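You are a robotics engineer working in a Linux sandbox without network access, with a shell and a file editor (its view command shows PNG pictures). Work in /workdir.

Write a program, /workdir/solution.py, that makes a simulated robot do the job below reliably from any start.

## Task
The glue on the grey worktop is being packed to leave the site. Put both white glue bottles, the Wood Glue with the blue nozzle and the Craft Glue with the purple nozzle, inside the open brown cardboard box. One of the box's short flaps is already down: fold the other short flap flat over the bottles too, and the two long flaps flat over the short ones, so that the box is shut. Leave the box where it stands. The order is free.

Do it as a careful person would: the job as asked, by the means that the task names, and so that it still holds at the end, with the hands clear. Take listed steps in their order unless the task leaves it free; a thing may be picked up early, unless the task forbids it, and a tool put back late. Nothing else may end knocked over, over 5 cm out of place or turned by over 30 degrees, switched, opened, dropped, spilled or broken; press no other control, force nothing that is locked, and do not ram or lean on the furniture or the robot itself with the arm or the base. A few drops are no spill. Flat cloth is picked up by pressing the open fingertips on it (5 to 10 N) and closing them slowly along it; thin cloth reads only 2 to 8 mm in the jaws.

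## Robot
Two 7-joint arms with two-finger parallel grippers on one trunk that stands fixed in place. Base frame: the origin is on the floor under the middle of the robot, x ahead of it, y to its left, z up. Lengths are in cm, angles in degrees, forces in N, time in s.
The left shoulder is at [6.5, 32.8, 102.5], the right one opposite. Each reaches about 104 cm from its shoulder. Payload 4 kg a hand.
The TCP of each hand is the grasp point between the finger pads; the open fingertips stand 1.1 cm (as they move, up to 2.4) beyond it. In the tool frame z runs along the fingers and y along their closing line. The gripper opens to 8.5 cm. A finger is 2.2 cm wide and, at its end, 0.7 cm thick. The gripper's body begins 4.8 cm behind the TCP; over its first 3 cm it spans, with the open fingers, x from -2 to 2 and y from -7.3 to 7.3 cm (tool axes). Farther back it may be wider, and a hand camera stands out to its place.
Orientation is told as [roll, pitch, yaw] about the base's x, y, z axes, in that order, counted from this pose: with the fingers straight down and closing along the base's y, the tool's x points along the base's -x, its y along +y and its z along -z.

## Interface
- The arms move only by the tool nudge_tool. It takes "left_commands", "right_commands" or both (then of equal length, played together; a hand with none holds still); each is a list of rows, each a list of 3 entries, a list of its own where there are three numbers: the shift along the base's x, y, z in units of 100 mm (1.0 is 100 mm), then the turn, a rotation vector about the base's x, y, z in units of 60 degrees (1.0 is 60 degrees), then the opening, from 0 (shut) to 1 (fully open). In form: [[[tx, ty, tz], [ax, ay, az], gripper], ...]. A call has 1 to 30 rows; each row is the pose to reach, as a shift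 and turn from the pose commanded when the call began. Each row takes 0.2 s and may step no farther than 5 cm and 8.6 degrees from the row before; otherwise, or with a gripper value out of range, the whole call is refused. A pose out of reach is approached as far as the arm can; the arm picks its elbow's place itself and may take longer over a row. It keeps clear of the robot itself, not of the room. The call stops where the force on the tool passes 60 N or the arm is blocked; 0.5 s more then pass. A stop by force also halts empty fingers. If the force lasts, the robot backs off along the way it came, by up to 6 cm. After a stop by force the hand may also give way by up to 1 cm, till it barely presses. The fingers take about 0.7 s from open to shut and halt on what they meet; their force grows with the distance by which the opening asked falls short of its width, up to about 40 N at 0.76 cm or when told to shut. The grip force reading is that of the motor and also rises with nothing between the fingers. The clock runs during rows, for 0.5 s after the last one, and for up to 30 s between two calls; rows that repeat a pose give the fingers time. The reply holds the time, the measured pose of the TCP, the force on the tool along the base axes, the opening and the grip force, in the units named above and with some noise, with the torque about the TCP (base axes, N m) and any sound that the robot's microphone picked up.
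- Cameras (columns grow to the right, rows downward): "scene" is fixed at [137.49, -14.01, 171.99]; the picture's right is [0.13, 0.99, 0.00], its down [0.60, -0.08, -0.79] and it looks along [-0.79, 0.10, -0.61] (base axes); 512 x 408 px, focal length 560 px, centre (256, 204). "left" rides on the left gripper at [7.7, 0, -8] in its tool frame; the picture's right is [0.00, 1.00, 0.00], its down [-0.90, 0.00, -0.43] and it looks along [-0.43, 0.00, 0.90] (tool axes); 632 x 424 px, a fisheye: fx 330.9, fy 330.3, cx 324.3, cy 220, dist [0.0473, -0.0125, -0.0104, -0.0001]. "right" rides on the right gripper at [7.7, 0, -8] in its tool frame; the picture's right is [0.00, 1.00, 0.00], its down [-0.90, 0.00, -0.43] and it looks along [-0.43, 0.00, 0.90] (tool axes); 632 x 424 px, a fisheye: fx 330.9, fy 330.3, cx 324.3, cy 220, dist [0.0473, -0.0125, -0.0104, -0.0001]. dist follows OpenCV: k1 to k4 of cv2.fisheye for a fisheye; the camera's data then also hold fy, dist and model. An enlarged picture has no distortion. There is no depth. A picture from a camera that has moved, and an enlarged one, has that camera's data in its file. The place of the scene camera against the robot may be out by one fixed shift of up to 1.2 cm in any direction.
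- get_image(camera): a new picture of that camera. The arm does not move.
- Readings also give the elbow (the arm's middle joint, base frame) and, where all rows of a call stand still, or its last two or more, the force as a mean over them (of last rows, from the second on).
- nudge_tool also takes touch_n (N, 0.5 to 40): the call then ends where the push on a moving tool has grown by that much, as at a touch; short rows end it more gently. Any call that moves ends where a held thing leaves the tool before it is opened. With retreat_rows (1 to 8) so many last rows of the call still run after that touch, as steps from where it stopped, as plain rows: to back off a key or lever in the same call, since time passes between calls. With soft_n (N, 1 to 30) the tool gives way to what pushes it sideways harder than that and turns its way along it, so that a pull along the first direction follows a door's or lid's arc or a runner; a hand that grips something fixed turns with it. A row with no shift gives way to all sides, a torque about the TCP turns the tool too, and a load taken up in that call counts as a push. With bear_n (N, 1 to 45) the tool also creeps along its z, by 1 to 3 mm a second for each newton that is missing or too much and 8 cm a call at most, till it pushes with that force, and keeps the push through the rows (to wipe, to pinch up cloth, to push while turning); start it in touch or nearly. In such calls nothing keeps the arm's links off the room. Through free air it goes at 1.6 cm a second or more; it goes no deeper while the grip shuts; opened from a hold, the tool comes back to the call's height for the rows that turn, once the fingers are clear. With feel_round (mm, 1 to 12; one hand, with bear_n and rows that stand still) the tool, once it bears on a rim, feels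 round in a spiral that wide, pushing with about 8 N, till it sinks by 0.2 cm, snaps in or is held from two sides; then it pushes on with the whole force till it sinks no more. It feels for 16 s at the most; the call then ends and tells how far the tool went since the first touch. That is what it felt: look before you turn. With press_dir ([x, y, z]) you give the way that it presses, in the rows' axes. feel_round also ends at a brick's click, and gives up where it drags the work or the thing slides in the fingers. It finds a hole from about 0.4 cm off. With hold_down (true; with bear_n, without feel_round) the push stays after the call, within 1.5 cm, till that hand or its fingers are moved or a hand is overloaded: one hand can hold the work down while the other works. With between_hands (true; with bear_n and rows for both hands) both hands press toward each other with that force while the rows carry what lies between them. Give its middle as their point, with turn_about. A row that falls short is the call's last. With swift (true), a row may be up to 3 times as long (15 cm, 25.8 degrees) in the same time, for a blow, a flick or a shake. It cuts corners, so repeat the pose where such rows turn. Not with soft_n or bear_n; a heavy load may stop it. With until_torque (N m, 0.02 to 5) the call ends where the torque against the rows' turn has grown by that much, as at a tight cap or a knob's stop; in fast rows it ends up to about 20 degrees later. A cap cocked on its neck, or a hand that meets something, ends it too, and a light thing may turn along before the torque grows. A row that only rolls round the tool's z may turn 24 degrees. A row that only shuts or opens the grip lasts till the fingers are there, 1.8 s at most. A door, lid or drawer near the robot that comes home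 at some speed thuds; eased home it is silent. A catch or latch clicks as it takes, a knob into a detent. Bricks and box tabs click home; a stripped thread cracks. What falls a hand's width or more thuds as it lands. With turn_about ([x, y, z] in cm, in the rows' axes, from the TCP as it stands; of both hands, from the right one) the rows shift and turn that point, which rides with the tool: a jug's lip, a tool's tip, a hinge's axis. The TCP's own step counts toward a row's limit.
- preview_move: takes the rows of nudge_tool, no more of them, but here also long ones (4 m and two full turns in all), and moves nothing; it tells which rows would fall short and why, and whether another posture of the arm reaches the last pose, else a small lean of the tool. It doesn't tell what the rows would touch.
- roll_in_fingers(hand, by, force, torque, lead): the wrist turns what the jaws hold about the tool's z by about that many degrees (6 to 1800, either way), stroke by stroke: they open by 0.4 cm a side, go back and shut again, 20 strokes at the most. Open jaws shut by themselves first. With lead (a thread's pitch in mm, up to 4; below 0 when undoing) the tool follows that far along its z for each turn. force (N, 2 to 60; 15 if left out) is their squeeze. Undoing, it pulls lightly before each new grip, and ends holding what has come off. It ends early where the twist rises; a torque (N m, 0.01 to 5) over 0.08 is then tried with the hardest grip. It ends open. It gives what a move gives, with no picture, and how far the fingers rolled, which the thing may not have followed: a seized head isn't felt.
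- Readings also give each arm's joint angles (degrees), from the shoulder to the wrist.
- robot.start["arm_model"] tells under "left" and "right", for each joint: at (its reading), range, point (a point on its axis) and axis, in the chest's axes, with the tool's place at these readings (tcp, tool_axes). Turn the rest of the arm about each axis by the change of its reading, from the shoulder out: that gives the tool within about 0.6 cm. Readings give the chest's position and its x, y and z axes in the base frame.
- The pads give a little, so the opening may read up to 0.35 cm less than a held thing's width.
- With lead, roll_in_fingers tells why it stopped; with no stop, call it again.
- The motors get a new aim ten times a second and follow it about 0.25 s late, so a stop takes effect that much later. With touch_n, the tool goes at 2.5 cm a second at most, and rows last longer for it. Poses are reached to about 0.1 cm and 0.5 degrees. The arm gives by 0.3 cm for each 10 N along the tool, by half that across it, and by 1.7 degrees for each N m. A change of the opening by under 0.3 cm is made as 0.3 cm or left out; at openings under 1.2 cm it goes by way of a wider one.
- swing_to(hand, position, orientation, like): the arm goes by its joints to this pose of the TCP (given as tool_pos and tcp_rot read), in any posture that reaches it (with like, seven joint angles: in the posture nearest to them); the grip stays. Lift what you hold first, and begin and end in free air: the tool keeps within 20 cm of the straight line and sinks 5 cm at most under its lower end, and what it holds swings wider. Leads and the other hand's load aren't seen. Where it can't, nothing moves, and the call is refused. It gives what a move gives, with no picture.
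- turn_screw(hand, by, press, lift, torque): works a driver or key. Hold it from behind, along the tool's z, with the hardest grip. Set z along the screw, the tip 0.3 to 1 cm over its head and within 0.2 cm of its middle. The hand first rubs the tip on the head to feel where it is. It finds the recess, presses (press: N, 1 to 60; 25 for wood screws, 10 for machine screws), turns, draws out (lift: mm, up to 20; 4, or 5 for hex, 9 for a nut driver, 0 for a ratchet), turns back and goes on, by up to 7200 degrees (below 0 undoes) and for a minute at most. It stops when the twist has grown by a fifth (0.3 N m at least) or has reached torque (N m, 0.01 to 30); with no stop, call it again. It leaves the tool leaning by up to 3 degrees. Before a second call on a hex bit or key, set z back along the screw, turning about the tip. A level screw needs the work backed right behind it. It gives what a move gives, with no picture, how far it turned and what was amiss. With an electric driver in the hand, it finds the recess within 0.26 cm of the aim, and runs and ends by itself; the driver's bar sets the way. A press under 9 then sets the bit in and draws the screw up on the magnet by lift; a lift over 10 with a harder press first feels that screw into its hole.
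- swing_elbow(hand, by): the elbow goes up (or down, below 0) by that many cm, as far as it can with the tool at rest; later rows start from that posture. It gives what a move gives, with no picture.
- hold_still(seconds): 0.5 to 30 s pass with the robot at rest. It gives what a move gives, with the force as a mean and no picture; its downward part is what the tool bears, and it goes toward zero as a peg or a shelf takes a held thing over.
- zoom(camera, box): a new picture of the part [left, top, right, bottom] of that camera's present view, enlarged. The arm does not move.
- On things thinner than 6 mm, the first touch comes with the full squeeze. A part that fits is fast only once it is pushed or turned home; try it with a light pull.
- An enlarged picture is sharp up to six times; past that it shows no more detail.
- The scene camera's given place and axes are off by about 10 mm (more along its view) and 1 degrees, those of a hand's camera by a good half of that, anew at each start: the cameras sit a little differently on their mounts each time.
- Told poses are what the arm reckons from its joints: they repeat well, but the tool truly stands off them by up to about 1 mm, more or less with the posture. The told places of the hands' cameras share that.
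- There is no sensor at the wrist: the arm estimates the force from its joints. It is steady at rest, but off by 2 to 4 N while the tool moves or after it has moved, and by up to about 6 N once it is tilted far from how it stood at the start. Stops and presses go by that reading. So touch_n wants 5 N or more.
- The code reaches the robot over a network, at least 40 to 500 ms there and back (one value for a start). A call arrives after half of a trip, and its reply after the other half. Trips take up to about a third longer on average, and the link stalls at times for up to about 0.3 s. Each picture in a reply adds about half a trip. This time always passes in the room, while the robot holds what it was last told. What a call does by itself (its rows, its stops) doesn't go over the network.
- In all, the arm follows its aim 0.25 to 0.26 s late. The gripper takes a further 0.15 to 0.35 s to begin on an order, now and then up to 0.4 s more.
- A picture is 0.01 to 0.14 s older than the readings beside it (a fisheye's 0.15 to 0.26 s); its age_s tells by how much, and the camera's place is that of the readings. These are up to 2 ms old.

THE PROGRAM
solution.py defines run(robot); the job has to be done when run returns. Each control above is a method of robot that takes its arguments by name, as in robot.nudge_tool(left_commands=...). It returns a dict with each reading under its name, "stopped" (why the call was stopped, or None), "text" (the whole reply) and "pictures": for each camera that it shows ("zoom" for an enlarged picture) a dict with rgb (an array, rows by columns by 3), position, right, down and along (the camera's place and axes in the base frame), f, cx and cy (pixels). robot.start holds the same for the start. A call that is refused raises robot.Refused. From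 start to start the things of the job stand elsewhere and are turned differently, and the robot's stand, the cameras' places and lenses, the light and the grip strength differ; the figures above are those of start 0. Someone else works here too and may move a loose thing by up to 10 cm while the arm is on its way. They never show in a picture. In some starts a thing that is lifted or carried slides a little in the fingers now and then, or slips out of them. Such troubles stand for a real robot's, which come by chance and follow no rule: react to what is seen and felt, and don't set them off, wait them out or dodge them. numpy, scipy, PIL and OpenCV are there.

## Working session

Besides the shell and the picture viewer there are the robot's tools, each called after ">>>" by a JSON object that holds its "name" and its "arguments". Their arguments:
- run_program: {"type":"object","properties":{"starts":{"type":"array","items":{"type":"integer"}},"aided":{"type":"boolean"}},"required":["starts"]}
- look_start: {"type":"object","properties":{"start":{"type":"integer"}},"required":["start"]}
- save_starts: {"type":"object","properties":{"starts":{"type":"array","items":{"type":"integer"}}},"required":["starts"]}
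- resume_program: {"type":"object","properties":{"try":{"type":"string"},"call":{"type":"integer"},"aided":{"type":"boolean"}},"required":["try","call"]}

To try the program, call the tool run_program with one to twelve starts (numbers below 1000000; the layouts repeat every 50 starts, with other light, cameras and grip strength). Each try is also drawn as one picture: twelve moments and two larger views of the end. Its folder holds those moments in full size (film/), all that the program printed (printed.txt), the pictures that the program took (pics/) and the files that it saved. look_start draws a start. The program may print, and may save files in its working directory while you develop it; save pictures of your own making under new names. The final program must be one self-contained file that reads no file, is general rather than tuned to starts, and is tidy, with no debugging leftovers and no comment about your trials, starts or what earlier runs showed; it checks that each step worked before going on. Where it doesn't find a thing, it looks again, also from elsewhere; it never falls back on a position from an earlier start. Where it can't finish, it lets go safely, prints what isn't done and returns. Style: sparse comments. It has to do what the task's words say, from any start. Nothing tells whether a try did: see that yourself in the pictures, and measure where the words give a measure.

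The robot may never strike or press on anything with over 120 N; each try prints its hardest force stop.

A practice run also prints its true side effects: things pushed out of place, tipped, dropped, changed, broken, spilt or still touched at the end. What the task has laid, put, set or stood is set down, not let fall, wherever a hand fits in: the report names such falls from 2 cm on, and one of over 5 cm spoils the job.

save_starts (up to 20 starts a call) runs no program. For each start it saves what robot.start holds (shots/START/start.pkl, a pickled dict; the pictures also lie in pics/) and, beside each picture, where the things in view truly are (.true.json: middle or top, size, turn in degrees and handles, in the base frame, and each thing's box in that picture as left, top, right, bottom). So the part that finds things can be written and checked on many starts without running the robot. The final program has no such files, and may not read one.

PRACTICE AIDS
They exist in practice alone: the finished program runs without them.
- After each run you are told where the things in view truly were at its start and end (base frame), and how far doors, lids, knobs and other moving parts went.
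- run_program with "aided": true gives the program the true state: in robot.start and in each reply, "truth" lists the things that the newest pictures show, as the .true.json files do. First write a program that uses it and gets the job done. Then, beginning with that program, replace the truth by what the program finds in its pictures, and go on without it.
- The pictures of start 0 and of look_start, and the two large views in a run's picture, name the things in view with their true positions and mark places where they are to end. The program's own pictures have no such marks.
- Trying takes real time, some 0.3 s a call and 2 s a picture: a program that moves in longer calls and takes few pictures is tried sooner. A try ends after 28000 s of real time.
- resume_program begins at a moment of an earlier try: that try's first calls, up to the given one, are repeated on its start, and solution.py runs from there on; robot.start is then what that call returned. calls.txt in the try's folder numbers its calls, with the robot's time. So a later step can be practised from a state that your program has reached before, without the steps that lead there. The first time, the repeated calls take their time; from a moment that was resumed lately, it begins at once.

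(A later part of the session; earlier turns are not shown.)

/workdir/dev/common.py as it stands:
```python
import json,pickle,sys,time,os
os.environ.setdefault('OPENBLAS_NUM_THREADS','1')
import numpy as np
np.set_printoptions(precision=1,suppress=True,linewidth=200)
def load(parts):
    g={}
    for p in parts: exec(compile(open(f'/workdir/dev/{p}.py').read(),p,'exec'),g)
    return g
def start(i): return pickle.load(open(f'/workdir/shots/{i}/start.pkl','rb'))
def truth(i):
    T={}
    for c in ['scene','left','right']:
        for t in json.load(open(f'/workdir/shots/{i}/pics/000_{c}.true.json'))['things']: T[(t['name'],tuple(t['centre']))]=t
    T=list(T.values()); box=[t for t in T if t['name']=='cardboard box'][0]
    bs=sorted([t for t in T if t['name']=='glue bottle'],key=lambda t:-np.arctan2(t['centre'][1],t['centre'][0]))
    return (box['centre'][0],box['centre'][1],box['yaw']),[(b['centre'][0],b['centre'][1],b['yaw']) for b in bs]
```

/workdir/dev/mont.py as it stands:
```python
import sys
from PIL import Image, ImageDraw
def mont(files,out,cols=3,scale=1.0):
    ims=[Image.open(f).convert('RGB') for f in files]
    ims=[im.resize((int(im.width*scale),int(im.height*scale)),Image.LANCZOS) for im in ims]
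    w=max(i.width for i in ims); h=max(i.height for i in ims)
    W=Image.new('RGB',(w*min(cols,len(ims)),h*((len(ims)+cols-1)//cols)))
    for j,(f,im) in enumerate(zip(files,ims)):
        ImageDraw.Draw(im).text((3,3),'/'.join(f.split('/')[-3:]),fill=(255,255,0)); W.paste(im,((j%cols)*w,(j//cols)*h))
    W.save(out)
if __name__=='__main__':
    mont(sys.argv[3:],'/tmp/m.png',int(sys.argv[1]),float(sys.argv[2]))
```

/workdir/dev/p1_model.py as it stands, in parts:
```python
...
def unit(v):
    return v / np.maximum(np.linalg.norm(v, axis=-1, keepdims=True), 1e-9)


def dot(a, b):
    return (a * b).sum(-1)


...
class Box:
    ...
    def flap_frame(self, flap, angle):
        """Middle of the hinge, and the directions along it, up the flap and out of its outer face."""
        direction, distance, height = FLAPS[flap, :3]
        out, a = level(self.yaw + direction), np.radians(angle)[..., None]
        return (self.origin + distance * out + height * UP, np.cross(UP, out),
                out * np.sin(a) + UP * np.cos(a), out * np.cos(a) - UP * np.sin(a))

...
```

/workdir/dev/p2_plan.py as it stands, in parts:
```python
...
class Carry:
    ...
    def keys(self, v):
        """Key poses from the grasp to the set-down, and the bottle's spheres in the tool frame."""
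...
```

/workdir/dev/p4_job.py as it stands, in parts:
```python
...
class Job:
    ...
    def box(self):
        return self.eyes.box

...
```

View /tmp/m.png

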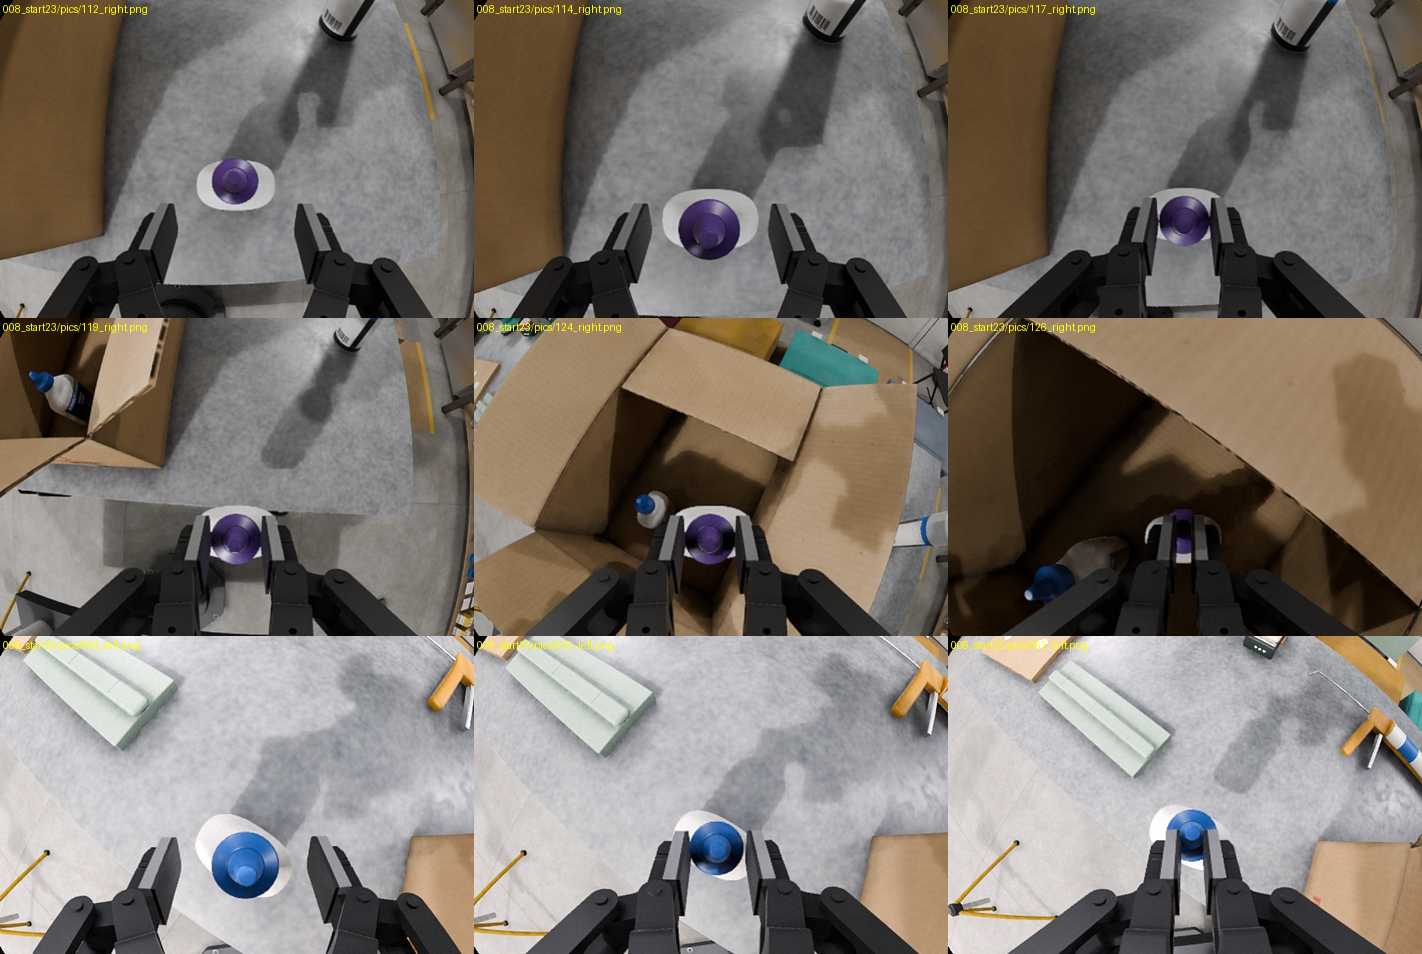

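```bash
cd /workdir/runs; sed -n 86,97p 008_start23/calls.txt; cat > /workdir/solution.py <<'EOF'
import numpy as np
def run(robot):
    def tb(r):
        b=[t for t in r['truth'] if t['name']=='glue bottle']
        return min(b,key=lambda t:np.linalg.norm(np.array(t['centre'])-P)) if b else None
    def mv(dz,n,g,**k): return robot.nudge_tool(right_commands=[[[0,0,dz/10*(i+1)/n],[0,0,0],g] for i in range(n)],**k)
    r=mv(0,1,6.5/8.5); P=np.array(r['right_tool_pos']); z0=P[2]
    def show(tag,r):
        t=tb(robot.get_image(camera='right'))
        print(tag,'t%.1f'%r['time_s'],'up%.1f'%(r['right_tool_pos'][2]-z0),'w',r['right_gripper_width'],'F',r['right_gripper_force'],'slid%.2f'%(r['right_tool_pos'][2]-z0-(t['centre'][2]-98.75)),'tilt',t['tilt'],(r['stopped'] or '')[:60])
        return t
    for k in range(5):
        r=mv(0,2,0); show('grip',r)
        for dz,n in ([(0.6,1),(0.6,1),(0.6,1),(0.7,1)] if k in(0,3) else [(2.5,2)]):
            r=mv(dz,n,0); t=show(' lift',r)
        r=mv(-(t['centre'][2]-98.75),3,0)
        r=mv(0,2,6.5/8.5)
        r=mv(z0-r['right_tool_pos'][2],2,6.5/8.5)
EOF
```

```text
86 158.7 s nudge_tool
87 161.3 s nudge_tool
88 161.5 s get_image
89 163.2 s nudge_tool
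90 163.3 s get_image
91 164.6 s nudge_tool
92 164.7 s get_image
93 166.4 s nudge_tool
94 167.4 s nudge_tool
95 167.6 s get_image
96 170.9 s nudge_tool
97 171.1 s get_image
```

>>> {"name": "resume_program", "arguments": {"try": "008_start23", "call": 92, "aided": true}}

```text
start 23: the program ran to its end; ended at 209 s after 48 calls; force stops 0; side effects: none; picture: runs/009_start23/film.png
truly, at the start (base frame, cm): glue bottle middle [69.7, 19.8, 98.7], turned 2.0 degrees; cardboard box middle [78.0, 0.0, 101.3], turned 180.0 degrees; glue bottle middle [64.9, -31.4, 98.7], turned 88.0 degrees; cardboard box right flap middle [55.9, 0.0, 118.7], turned to 30.1 degrees (shut -90.0, open 60.0); cardboard box back flap middle [78.0, -18.5, 118.0], turned to 45.2 degrees (shut -90.0, open 60.0); cardboard box front flap middle [78.0, 18.5, 118.0], turned to 45.2 degrees (shut -90.0, open 60.0)
truly, at the end (base frame, cm): glue bottle middle [70.1, 3.4, 99.4], turned 1.0 degrees; cardboard box middle [78.0, 0.0, 101.4], turned -180.0 degrees; glue bottle middle [65.2, -31.4, 98.7], turned 87.0 degrees; cardboard box right flap middle [55.9, 0.0, 118.7], turned to 30.1 degrees (shut -90.0, open 60.0); cardboard box back flap middle [78.0, -18.5, 118.0], turned to 45.2 degrees (shut -90.0, open 60.0); cardboard box front flap middle [78.0, 18.5, 118.0], turned to 45.2 degrees (shut -90.0, open 60.0); lid middle [89.0, -48.0, 107.3], turned 90.0 degrees; spray can middle [89.0, -48.0, 98.9], turned 90.0 degrees; cardboard box left flap middle [89.8, 0.0, 112.8], turned to -90.0 degrees (shut -90.0, open 60.0); moisture meter switch middle [106.4, -28.6, 93.3], slid to 0.0 (shut 0.0, open 1.2); moisture meter middle [107.1, -32.6, 91.4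], turned -170.0 degrees
truly, parts that move: cardboard box right flap turns from -90 (shut) to 60 (open) degrees: 30.1 at the start, 30.1 to 30.1 on the way, 30.1 at the end; cardboard box back flap turns from -90 (shut) to 60 (open) degrees: 45.2 at the start, 45.2 to 45.2 on the way, 45.2 at the end; cardboard box front flap turns from -90 (shut) to 60 (open) degrees: 45.2 at the start, 45.2 to 45.2 on the way, 45.2 at the end; cardboard box left flap turns from -90 (shut) to 60 (open) degrees: -90 at the start, -90 to -90 on the way, -90 at the end; sealant gun trigger slides from 0 (shut) to 28 (open) mm: -0 at the start, -0 to -0 on the way, -0 at the end; moisture meter switch slides from 0 (shut) to 12 (open) mm: 0 at the start, 0 to 0 on the way, 0 at the end
grip t167.3 up0.1 w 3.23 F 38.7 slid0.12 tilt 0 
 lift t168.3 up0.4 w 2.9 F 38.1 slid0.32 tilt 0 
 lift t170.1 up1.3 w 2.97 F 38.4 slid1.26 tilt 0 
 lift t171.9 up1.9 w 2.97 F 38.7 slid1.31 tilt 0 
 lift t173.0 up2.6 w 2.97 F 39.0 slid1.34 tilt 0 
grip t179.5 up0.1 w 3.23 F 39.0 slid0.01 tilt 0 
 lift t180.7 up2.5 w 2.9 F 38.7 slid0.31 tilt 0 
grip t186.4 up0.3 w 2.9 F 38.4 slid0.22 tilt 1 
 lift t187.6 up2.4 w 2.9 F 38.6 slid0.29 tilt 1 
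grip t193.7 up0.2 w 2.9 F 39.0 slid0.19 tilt 1 
 lift t194.7 up0.5 w 2.9 F 39.0 slid0.25 tilt 1 
 lift t195.8 up1.2 w 2.9 F 38.2 slid0.28 tilt 1 
 lift t196.8 up1.8 w 2.9 F 38.6 slid0.26 tilt 1 
 lift t197.8 up2.5 w 2.9 F 38.9 slid0.20 tilt 1 
grip t204.0 up0.2 w 2.9 F 37.7 slid0.14 tilt 1 
 lift t205.2 up2.5 w 2.87 F 22.9 slid2.41 tilt 0
```

```bash
cat > /workdir/solution.py <<'EOF'
import numpy as np
def run(robot):
    S={}
    def tb(r):
        b=[t for t in r['truth'] if t['name']=='glue bottle']
        return min(b,key=lambda t:np.linalg.norm(np.array(t['centre'])-S['p'])) if b else None
    def path(pts,g,step=1.5,**k):
        rows=[];p=S['p']
        for q in pts:
            n=max(1,int(np.ceil(np.linalg.norm(q-p)/step)))
            rows+=[[list((p+(q-p)*(i+1)/n-S['p'])/10),[0,0,0],g] for i in range(n)]; p=q
        r=robot.nudge_tool(right_commands=rows,**k); S['p']=np.array(r['right_tool_pos']) if r['stopped'] else p; return r
    r=robot.nudge_tool(right_commands=[[[0,0,0],[0,0,0],6.5/8.5]]); S['p']=np.array(r['right_tool_pos']); off=S['p']-tb(robot.get_image(camera='right'))['centre']+[0,0,0.4]
    Z=np.array([0,0,1.]);Y=np.array([0,1.,0]); O=6.5/8.5
    def show(r):
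        t=tb(robot.get_image(camera='right')); s=r['right_tool_pos'][2]-t['centre'][2]-off[2]
        print('%.1f/%.0f%s'%(s,r['right_gripper_force'],'!' if r['stopped'] else ''),end=' ')
        return t,s
    for k in range(14):
        t=tb(robot.get_image(camera='right'))
        if t['tilt']>10: print('fell',t['centre']); return
        g=np.array(t['centre'])+off; path([g],O)
        r=path([g,g],0); print('\n%d t%.0f'%(k,r['time_s']),end=': ')
        r=path([g+2.5*Z],0); t,s=show(r)
        for j in range(4):
            if s>2 or r['stopped']: break
            r=path([g+3.5*Z-4*Y,g+3.5*Z+4*Y,g+3.5*Z-4*Y,g+3.5*Z],0); t,s=show(r)
        path([S['p']-(t['centre'][2]-98.75)*Z],0); path([S['p'],S['p']],O)
    t=tb(robot.get_image(camera='right')); g=np.array(t['centre'])+off; path([g],O); path([g,g],0); r=path([g+9*Z],0); show(r); path([S['p']]*3,O)
EOF
```

```text
(no output)
```

>>> {"name": "resume_program", "arguments": {"try": "008_start23", "call": 92, "aided": true}}

```text
start 23: the program ran to its end; ended at 456 s after 192 calls; force stops 0; side effects: glue bottle was dropped, not set down; glue bottle was let fall 13 cm into its place; picture: runs/010_start23/film.png
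truly, at the start (base frame, cm): glue bottle middle [69.7, 19.8, 98.7], turned 2.0 degrees; cardboard box middle [78.0, 0.0, 101.3], turned 180.0 degrees; glue bottle middle [64.9, -31.4, 98.7], turned 88.0 degrees; cardboard box right flap middle [55.9, 0.0, 118.7], turned to 30.1 degrees (shut -90.0, open 60.0); cardboard box back flap middle [78.0, -18.5, 118.0], turned to 45.2 degrees (shut -90.0, open 60.0); cardboard box front flap middle [78.0, 18.5, 118.0], turned to 45.2 degrees (shut -90.0, open 60.0)
truly, at the end (base frame, cm): glue bottle middle [70.2, 3.7, 99.3], turned 0.0 degrees; cardboard box middle [78.0, 0.4, 101.3], turned 180.0 degrees; glue bottle middle [69.7, -22.4, 93.2], turned 154.0 degrees; cardboard box right flap middle [55.9, 0.5, 118.7], turned to 30.3 degrees (shut -90.0, open 60.0); cardboard box back flap middle [77.9, -18.2, 118.0], turned to 45.5 degrees (shut -90.0, open 60.0); cardboard box front flap middle [78.2, 18.9, 118.0], turned to 45.5 degrees (shut -90.0, open 60.0); lid middle [89.0, -48.0, 107.3], turned 90.0 degrees; spray can middle [89.0, -48.0, 98.9], turned 90.0 degrees; cardboard box left flap middle [89.9, 0.3, 112.7], turned to -90.0 degrees (shut -90.0, open 60.0)
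truly, parts that move: cardboard box right flap turns from -90 (shut) to 60 (open) degrees: 30.1 at the start, 30.1 to 30.3 on the way, 30.3 at the end; cardboard box back flap turns from -90 (shut) to 60 (open) degrees: 45.2 at the start, 45.2 to 45.5 on the way, 45.5 at the end; cardboard box front flap turns from -90 (shut) to 60 (open) degrees: 45.2 at the start, 45.2 to 45.5 on the way, 45.5 at the end; cardboard box left flap turns from -90 (shut) to 60 (open) degrees: -90 at the start, -90 to -90 on the way, -90 at the end; moisture meter switch slides from 0 (shut) to 12 (open) mm: 0 at the start, 0 to 0 on the way, 0 at the end

0 t168: -0.1/38 3.3/39! 
1 t180: -0.0/39 0.2/39 0.2/39 0.2/39 0.3/39 
2 t204: -0.0/39 0.0/39 -0.1/39 0.0/39 0.0/39 
3 t229: -0.1/39 -0.1/39 -0.1/39 -0.1/39 -0.1/39 
4 t253: -0.0/39 3.2/38! 
5 t264: -0.1/39 -0.1/39 -0.1/39 -0.1/38 -0.0/38 
6 t289: 0.0/39 3.3/39! 
7 t300: -0.0/38 0.1/39 0.1/39 3.5/38! 
8 t320: -0.1/39 -0.1/38 -0.0/39 -0.0/39 -0.1/39 
9 t345: -0.0/38 -0.0/39 -0.1/39 -0.1/38 -0.1/39 
10 t369: -0.0/39 0.0/38 0.0/38 -0.0/39 0.5/38 
11 t393: 0.0/39 0.0/39 0.0/38 0.1/39 0.4/39 
12 t418: -0.1/38 3.5/39! 
13 t428: 0.1/39 0.0/39 0.1/39 0.0/39 0.0/39 0.0/39
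```

```bash
cd /workdir/runs; python3 ../dev/mont.py 3 0.8 008_start44/pics/{092_left,093_scene,053_left}.png 008_start17/pics/$(ls 008_start17/pics | grep left.png | tail -4 | head -1) 008_start23/pics/{038_left,044_right}.png
```

```text
(no output)
```

View /tmp/m.png

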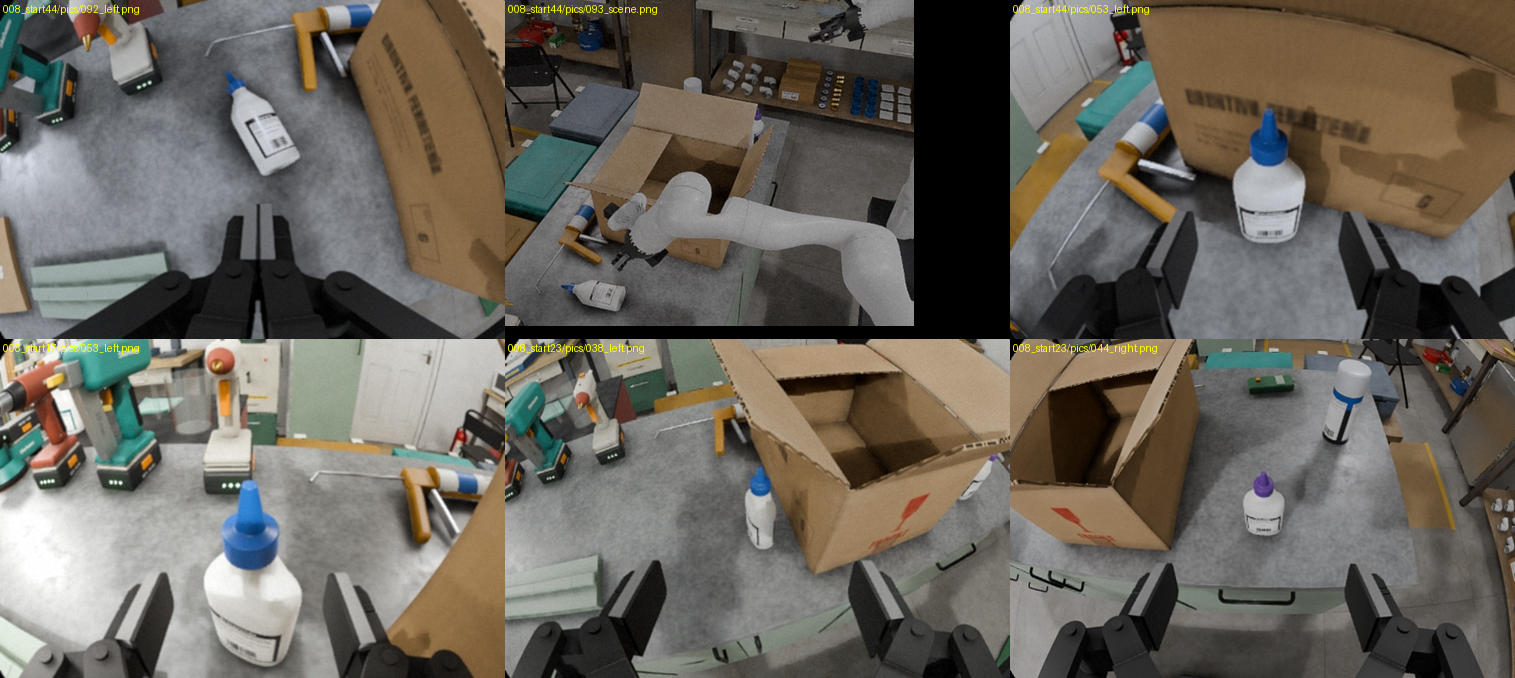

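```bash
cd /workdir/dev; cat >> common.py <<'EOF'
import glob,cv2
def records(run):
    rec=pickle.load(open(f'/workdir/runs/{run}/rec.pkl','rb'))
    files=[f for f in sorted(glob.glob(f'/workdir/runs/{run}/pics/*.png')) if not os.path.basename(f).startswith('000')]
    for r,f in zip(rec,files):
        assert r['cam'] in f
        r['file']=f; r['pic']=dict(r['pic'],rgb=cv2.imread(f)[:,:,::-1].copy())
    return rec[:len(files)]
EOF
python3 - <<'EOF'
from common import *
r=records('008_start23')
print([(x['cam'][0],x['caller'][:9]) for x in r[:14]])
print({k:v for k,v in r[0]['pic'].items() if k!='rgb'}); print({k:v for k,v in r[6]['pic'].items() if k!='rgb'})
print([t for t in r[0]['truth'] if 'flap' in t['name'] or 'bottle' in t['name']][:3])
s=start(3); print(s['pictures'].keys())
print(np.array([np.r_[start(i)['pictures']['scene']['position'],start(i)['pictures']['scene']['f']] for i in range(0,50,4)]))
EOF
python3 mont.py 2 1.2 ../runs/008_start23/pics/{014_left,016_left,028_right,031_right}.png
```

```text
[('l', 'look/meas'), ('l', 'look/meas'), ('l', 'look/meas'), ('r', 'look/meas'), ('r', 'look/meas'), ('r', 'look/meas'), ('s', 'measure_b'), ('l', 'survey/pa'), ('l', 'survey/pa'), ('r', 'survey/pa'), ('r', 'survey/pa'), ('s', 'check_box'), ('l', 'close_in/'), ('l', 'close_in/')]
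{'position': array([ 53.7,  28.5, 151.6]), 'right': array([-0.8, -0.6, -0. ]), 'down': array([-0.5,  0.6, -0.6]), 'along': array([ 0.4, -0.5, -0.8]), 'f': 330.9, 'cx': 324.3, 'cy': 220.0, 'fy': 330.3, 'dist': array([ 0., -0., -0., -0.]), 'model': 'fisheye', 'age_s': 0.184}
{'position': array([ 34.8,  61.9, 171.3]), 'right': array([-0.9, -0.4,  0. ]), 'down': array([-0.3,  0.6, -0.8]), 'along': array([ 0.3, -0.7, -0.6]), 'f': 560.5, 'cx': 256.0, 'cy': 204.0, 'age_s': 0.038}
[{'name': 'glue bottle', 'centre': [69.7, 19.8, 98.7], 'size': [6.6, 4.2, 17.5], 'yaw': 2.0, 'tilt': 0, 'foot_top_z': [90.0, 107.5]}, {'name': 'glue bottle', 'centre': [64.9, -31.4, 98.7], 'size': [6.6, 4.2, 17.5], 'yaw': 88.0, 'tilt': 0, 'foot_top_z': [90.0, 107.5]}, {'name': 'cardboard box right flap', 'centre': [55.9, 0.0, 118.7], 'handles': [[52.7, 0.0, 124.1]], 'moves': 'turns', 'axis': [0.0, -1.0, 0.0], 'pivot': [59.3, 0.0, 112.7], 'now': 30.1, 'shut_open': [-90.0, 60.0]}]
dict_keys(['scene', 'right', 'left'])
[[137.5 -14.  172.  560.5]
 [118.7 -31.  200.9 375.3]
 [133.  -44.  168.3 411.5]
 [ 15.1 -50.7 186.1 386. ]
 [121.  -10.4 189.4 439.9]
 [104.5  77.1 183.7 431.8]
 [ 69.7  73.1 170.8 444.8]
 [132.2   9.5 182.9 457. ]
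 [ 51.5  70.6 179.9 434.3]
 [125.2 -15.9 187.  407.5]
 [112.2  50.7 225.5 560.5]
 [ 39.5  86.5 201.2 560.5]
 [148.2  47.7 198.5 560.5]]
```

View /tmp/m.png

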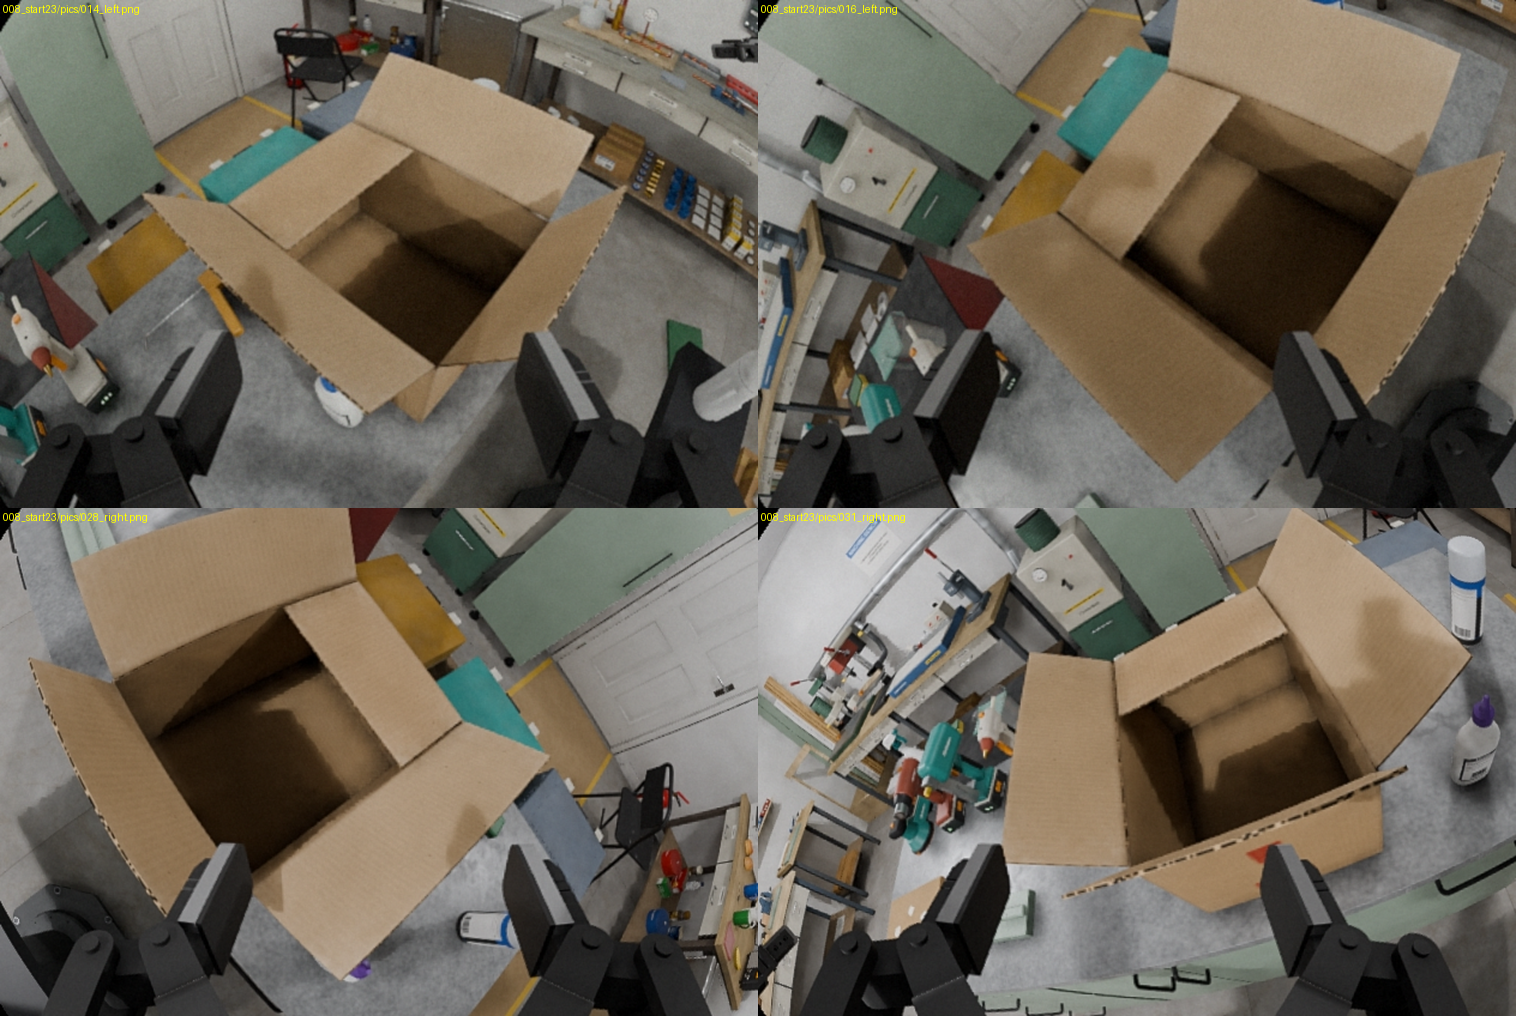

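```bash
cd /workdir/dev; cat > p3_view.py <<'EOF'

# ---------------------------------------------------------------- pictures

def sample(image, pixels):
    flat = np.float32(pixels).reshape(-1, 2)
    parts = [cv2.remap(image, flat[None, i:i + 30000], None, cv2.INTER_LINEAR, borderMode=cv2.BORDER_REPLICATE)[0]
             for i in range(0, len(flat), 30000)]
    return np.concatenate(parts or [np.zeros((0, *image.shape[2:]))]).reshape(*pixels.shape[:-1], *image.shape[2:])


def ramp(value, zero, one):
    return np.clip((value - zero) / (one - zero), 0, 1)


class View:
    """A picture with its camera. A mount is the shift and turn by which a camera is off."""

    def __init__(self, picture, camera, mounts, robot_spheres):
        self.camera, self.mounts, self.robot_spheres = camera, mounts, robot_spheres
        self.rgb = np.ascontiguousarray(picture["rgb"], np.uint8)
        self.origin = np.array(picture["position"], float)
        self.axes = np.column_stack([picture[k] for k in ("right", "down", "along")]).astype(float)
        self.focal = np.array([picture["f"], picture.get("fy", picture["f"])], float)
        self.centre = np.array([picture["cx"], picture["cy"]], float)
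        self.size = np.array(self.rgb.shape[1::-1])
        self.dist = picture.get("dist")
        self.lab = cv2.cvtColor(cv2.GaussianBlur(np.float32(self.rgb) / 255, (0, 0), 0.7), cv2.COLOR_RGB2Lab)

    def frame(self, mount=None):
        mount = self.mounts[self.camera] if mount is None else mount
        turn = Rotation.from_rotvec(mount[3:], degrees=True).as_matrix()
        return self.origin + self.axes @ mount[:3], self.axes @ turn

    @property
    def eye(self):
        return self.frame()[0]

    def bend(self, angle):
        return angle * np.polyval([*self.dist[::-1], 1.0], angle * angle)

    def project(self, points, mount=None):
        eye, axes = self.frame(mount)
        p = (points - eye) @ axes
        if self.dist is None:
            return p[..., :2] / np.maximum(p[..., 2:], 1e-3) * self.focal + self.centre
        radius = np.maximum(np.linalg.norm(p[..., :2], axis=-1, keepdims=True), 1e-9)
        angle = np.minimum(np.arctan2(radius, p[..., 2:]), 1.45)
        return p[..., :2] / radius * self.bend(angle) * self.focal + self.centre

    def rays(self, pixels):
        p = (pixels - self.centre) / self.focal
        if self.dist is not None:
            radius = np.maximum(np.linalg.norm(p, axis=-1, keepdims=True), 1e-9)
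            angles = np.linspace(0, 1.45, 400)
            p = p / radius * np.tan(np.interp(radius, self.bend(angles), angles))
        return unit(np.concatenate([p, np.ones_like(p[..., :1])], -1)) @ self.frame()[1].T

    def within(self, pixels, border=2):
        return ((pixels > border) & (pixels < self.size - 1 - border)).all(-1)

    def behind_robot(self, points):
        eye = self.eye
        middles, radii = self.robot_spheres[:, :3] - eye, self.robot_spheres[:, 3]
        along = np.clip(unit(points - eye) @ middles.T, 0, np.linalg.norm(points - eye, axis=-1)[..., None])
        return (dot(middles, middles) - 2 * along * (unit(points - eye) @ middles.T) + along ** 2 < radii ** 2).any(-1)
EOF
python3 - <<'EOF'
from common import *
g=load(['p1_model','p3_view']); globals().update(g)
M={c:np.zeros(6) for c in('scene','left','right')}
C=[];K={0:[],1:[]};W=[]
def st(lab): return np.array([lab[...,0],np.degrees(np.arctan2(lab[...,2],lab[...,1])),np.hypot(lab[...,1],lab[...,2])/(lab[...,0]+16)]).T
for i in range(50):
    s=start(i); b,bs=truth(i); box=Box(*b); v=View(s['pictures']['scene'],'scene',M,None)
    P=[]
    for f in range(4):
        h,a,u,o=box.flap_frame(f,box.angles[f]); P+=[h+a*x+u*y for x in(-8,0,8) for y in(5,9)]
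    C.append(np.median(st(sample(v.lab,v.project(np.array(P)))),0))
    for k in(0,1):
        p=v.project(np.array([*bs[k][:2],104.])).astype(int); w=v.lab[max(p[1]-14,0):p[1]+14,max(p[0]-14,0):p[0]+14].reshape(-1,3); w=w[w[:,2]<-12]
        if len(w)>25: w=st(w); K[k].append(np.median(w[w[:,2]>np.median(w[:,2])],0))
np.set_printoptions(precision=2)
for n,x in(('card',C),('blue',K[0]),('purple',K[1])): print(n,len(x)); print(np.percentile(x,[0,5,50,95,100],axis=0).T)
for run in ['007_start0','007_start2']+['008_start%d'%i for i in(6,17,23,25,29,44)]:
  for cam in('left','right'):
    r=[x for x in records(run) if x['cam']==cam]
    if not r: continue
    v=View(r[1]['pic'],cam,M,None); w=st(v.lab.reshape(-1,3)); c=w[(w[:,1]>50)&(w[:,1]<95)&(w[:,2]>.2)]
    out=[]
    for x in r:
        if x['caller'].startswith(('close_in','fetch')):
            v=View(x['pic'],cam,M,None); q=v.lab[200:360,270:380].reshape(-1,3); q=q[q[:,2]<-4]
            if len(q)>200: q=st(q); out.append(np.median(q[q[:,2]>np.median(q[:,2])],0))
    print(run[4:],cam[0],np.percentile(c[:,1],[5,50,95]).round(),np.percentile(c[:,2],[5,50,95]),*out[::3][:3])
EOF
```

```text
card 50
[[42.76 47.77 63.03 71.89 91.96]
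 [68.36 70.34 74.18 82.47 94.83]
 [ 0.12  0.18  0.26  0.34  0.41]]
blue 48
[[ 14.22  18.74  29.57  46.68  55.16]
 [-86.22 -85.55 -81.78 -79.4  -77.45]
 [  0.57   0.59   0.77   0.85   0.93]]
purple 49
[[ 12.98  16.65  26.92  42.13  52.83]
 [-84.39 -57.04 -52.38 -48.94 -48.27]
 [  0.62   0.71   0.88   0.97   1.05]]
start0 l [71. 81. 86.] [0.21 0.27 0.45] [  45.71 -111.31    0.09] [ 20.33 -77.67   0.93]
start0 r [64. 76. 80.] [0.22 0.27 0.43] [ 26.91 -55.04   0.94] [ 20.1  -53.63   0.98]
start2 l [69. 77. 80.] [0.21 0.29 0.44] [ 14.34 -80.72   0.78] [  7.36 -81.15   0.74]
start2 r [68. 74. 75.] [0.24 0.3  0.55] [ 33.88 -53.29   0.86] [ 10.03 -50.69   0.88]
start6 l [70. 76. 79.] [0.22 0.3  0.52] [ 21.68 -81.46   0.68] [ 15.49 -80.05   0.84] [ 26.65 -51.34   0.93]
start6 r [68. 75. 77.] [0.21 0.26 0.53]
start17 l [69. 76. 79.] [0.21 0.28 0.55] [ 52.61 -85.42   0.69]
start17 r [68. 73. 77.] [0.2  0.27 0.58]
start23 l [65. 76. 80.] [0.21 0.35 0.48] [ 39.84 -83.36   0.77] [ 38.01 -83.6    0.75] [ 14.65 -82.38   0.75]
start23 r [63. 74. 78.] [0.21 0.3  0.51] [ 36.07 -53.22   0.82]
start25 l [65. 70. 74.] [0.21 0.31 0.5 ] [ 44.32 -82.57   0.56]
start25 r [67. 73. 76.] [0.21 0.3  0.45]
start29 l [75. 86. 91.] [0.22 0.29 0.42] [  53.84 -110.65    0.12] [  46.49 -106.02    0.13] [ 32.5  -78.09   0.89]
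start29 r [67. 76. 79.] [0.22 0.27 0.43] [ 17.51 -54.39   0.9 ] [ 16.69 -52.87   0.95]
start44 l [65. 75. 79.] [0.21 0.33 0.45] [ 48.37 -82.39   0.12] [ 31.97 -78.34   0.89] [ 19.39 -78.82   0.84]
start44 r [58. 69. 74.] [0.26 0.36 0.53]
```

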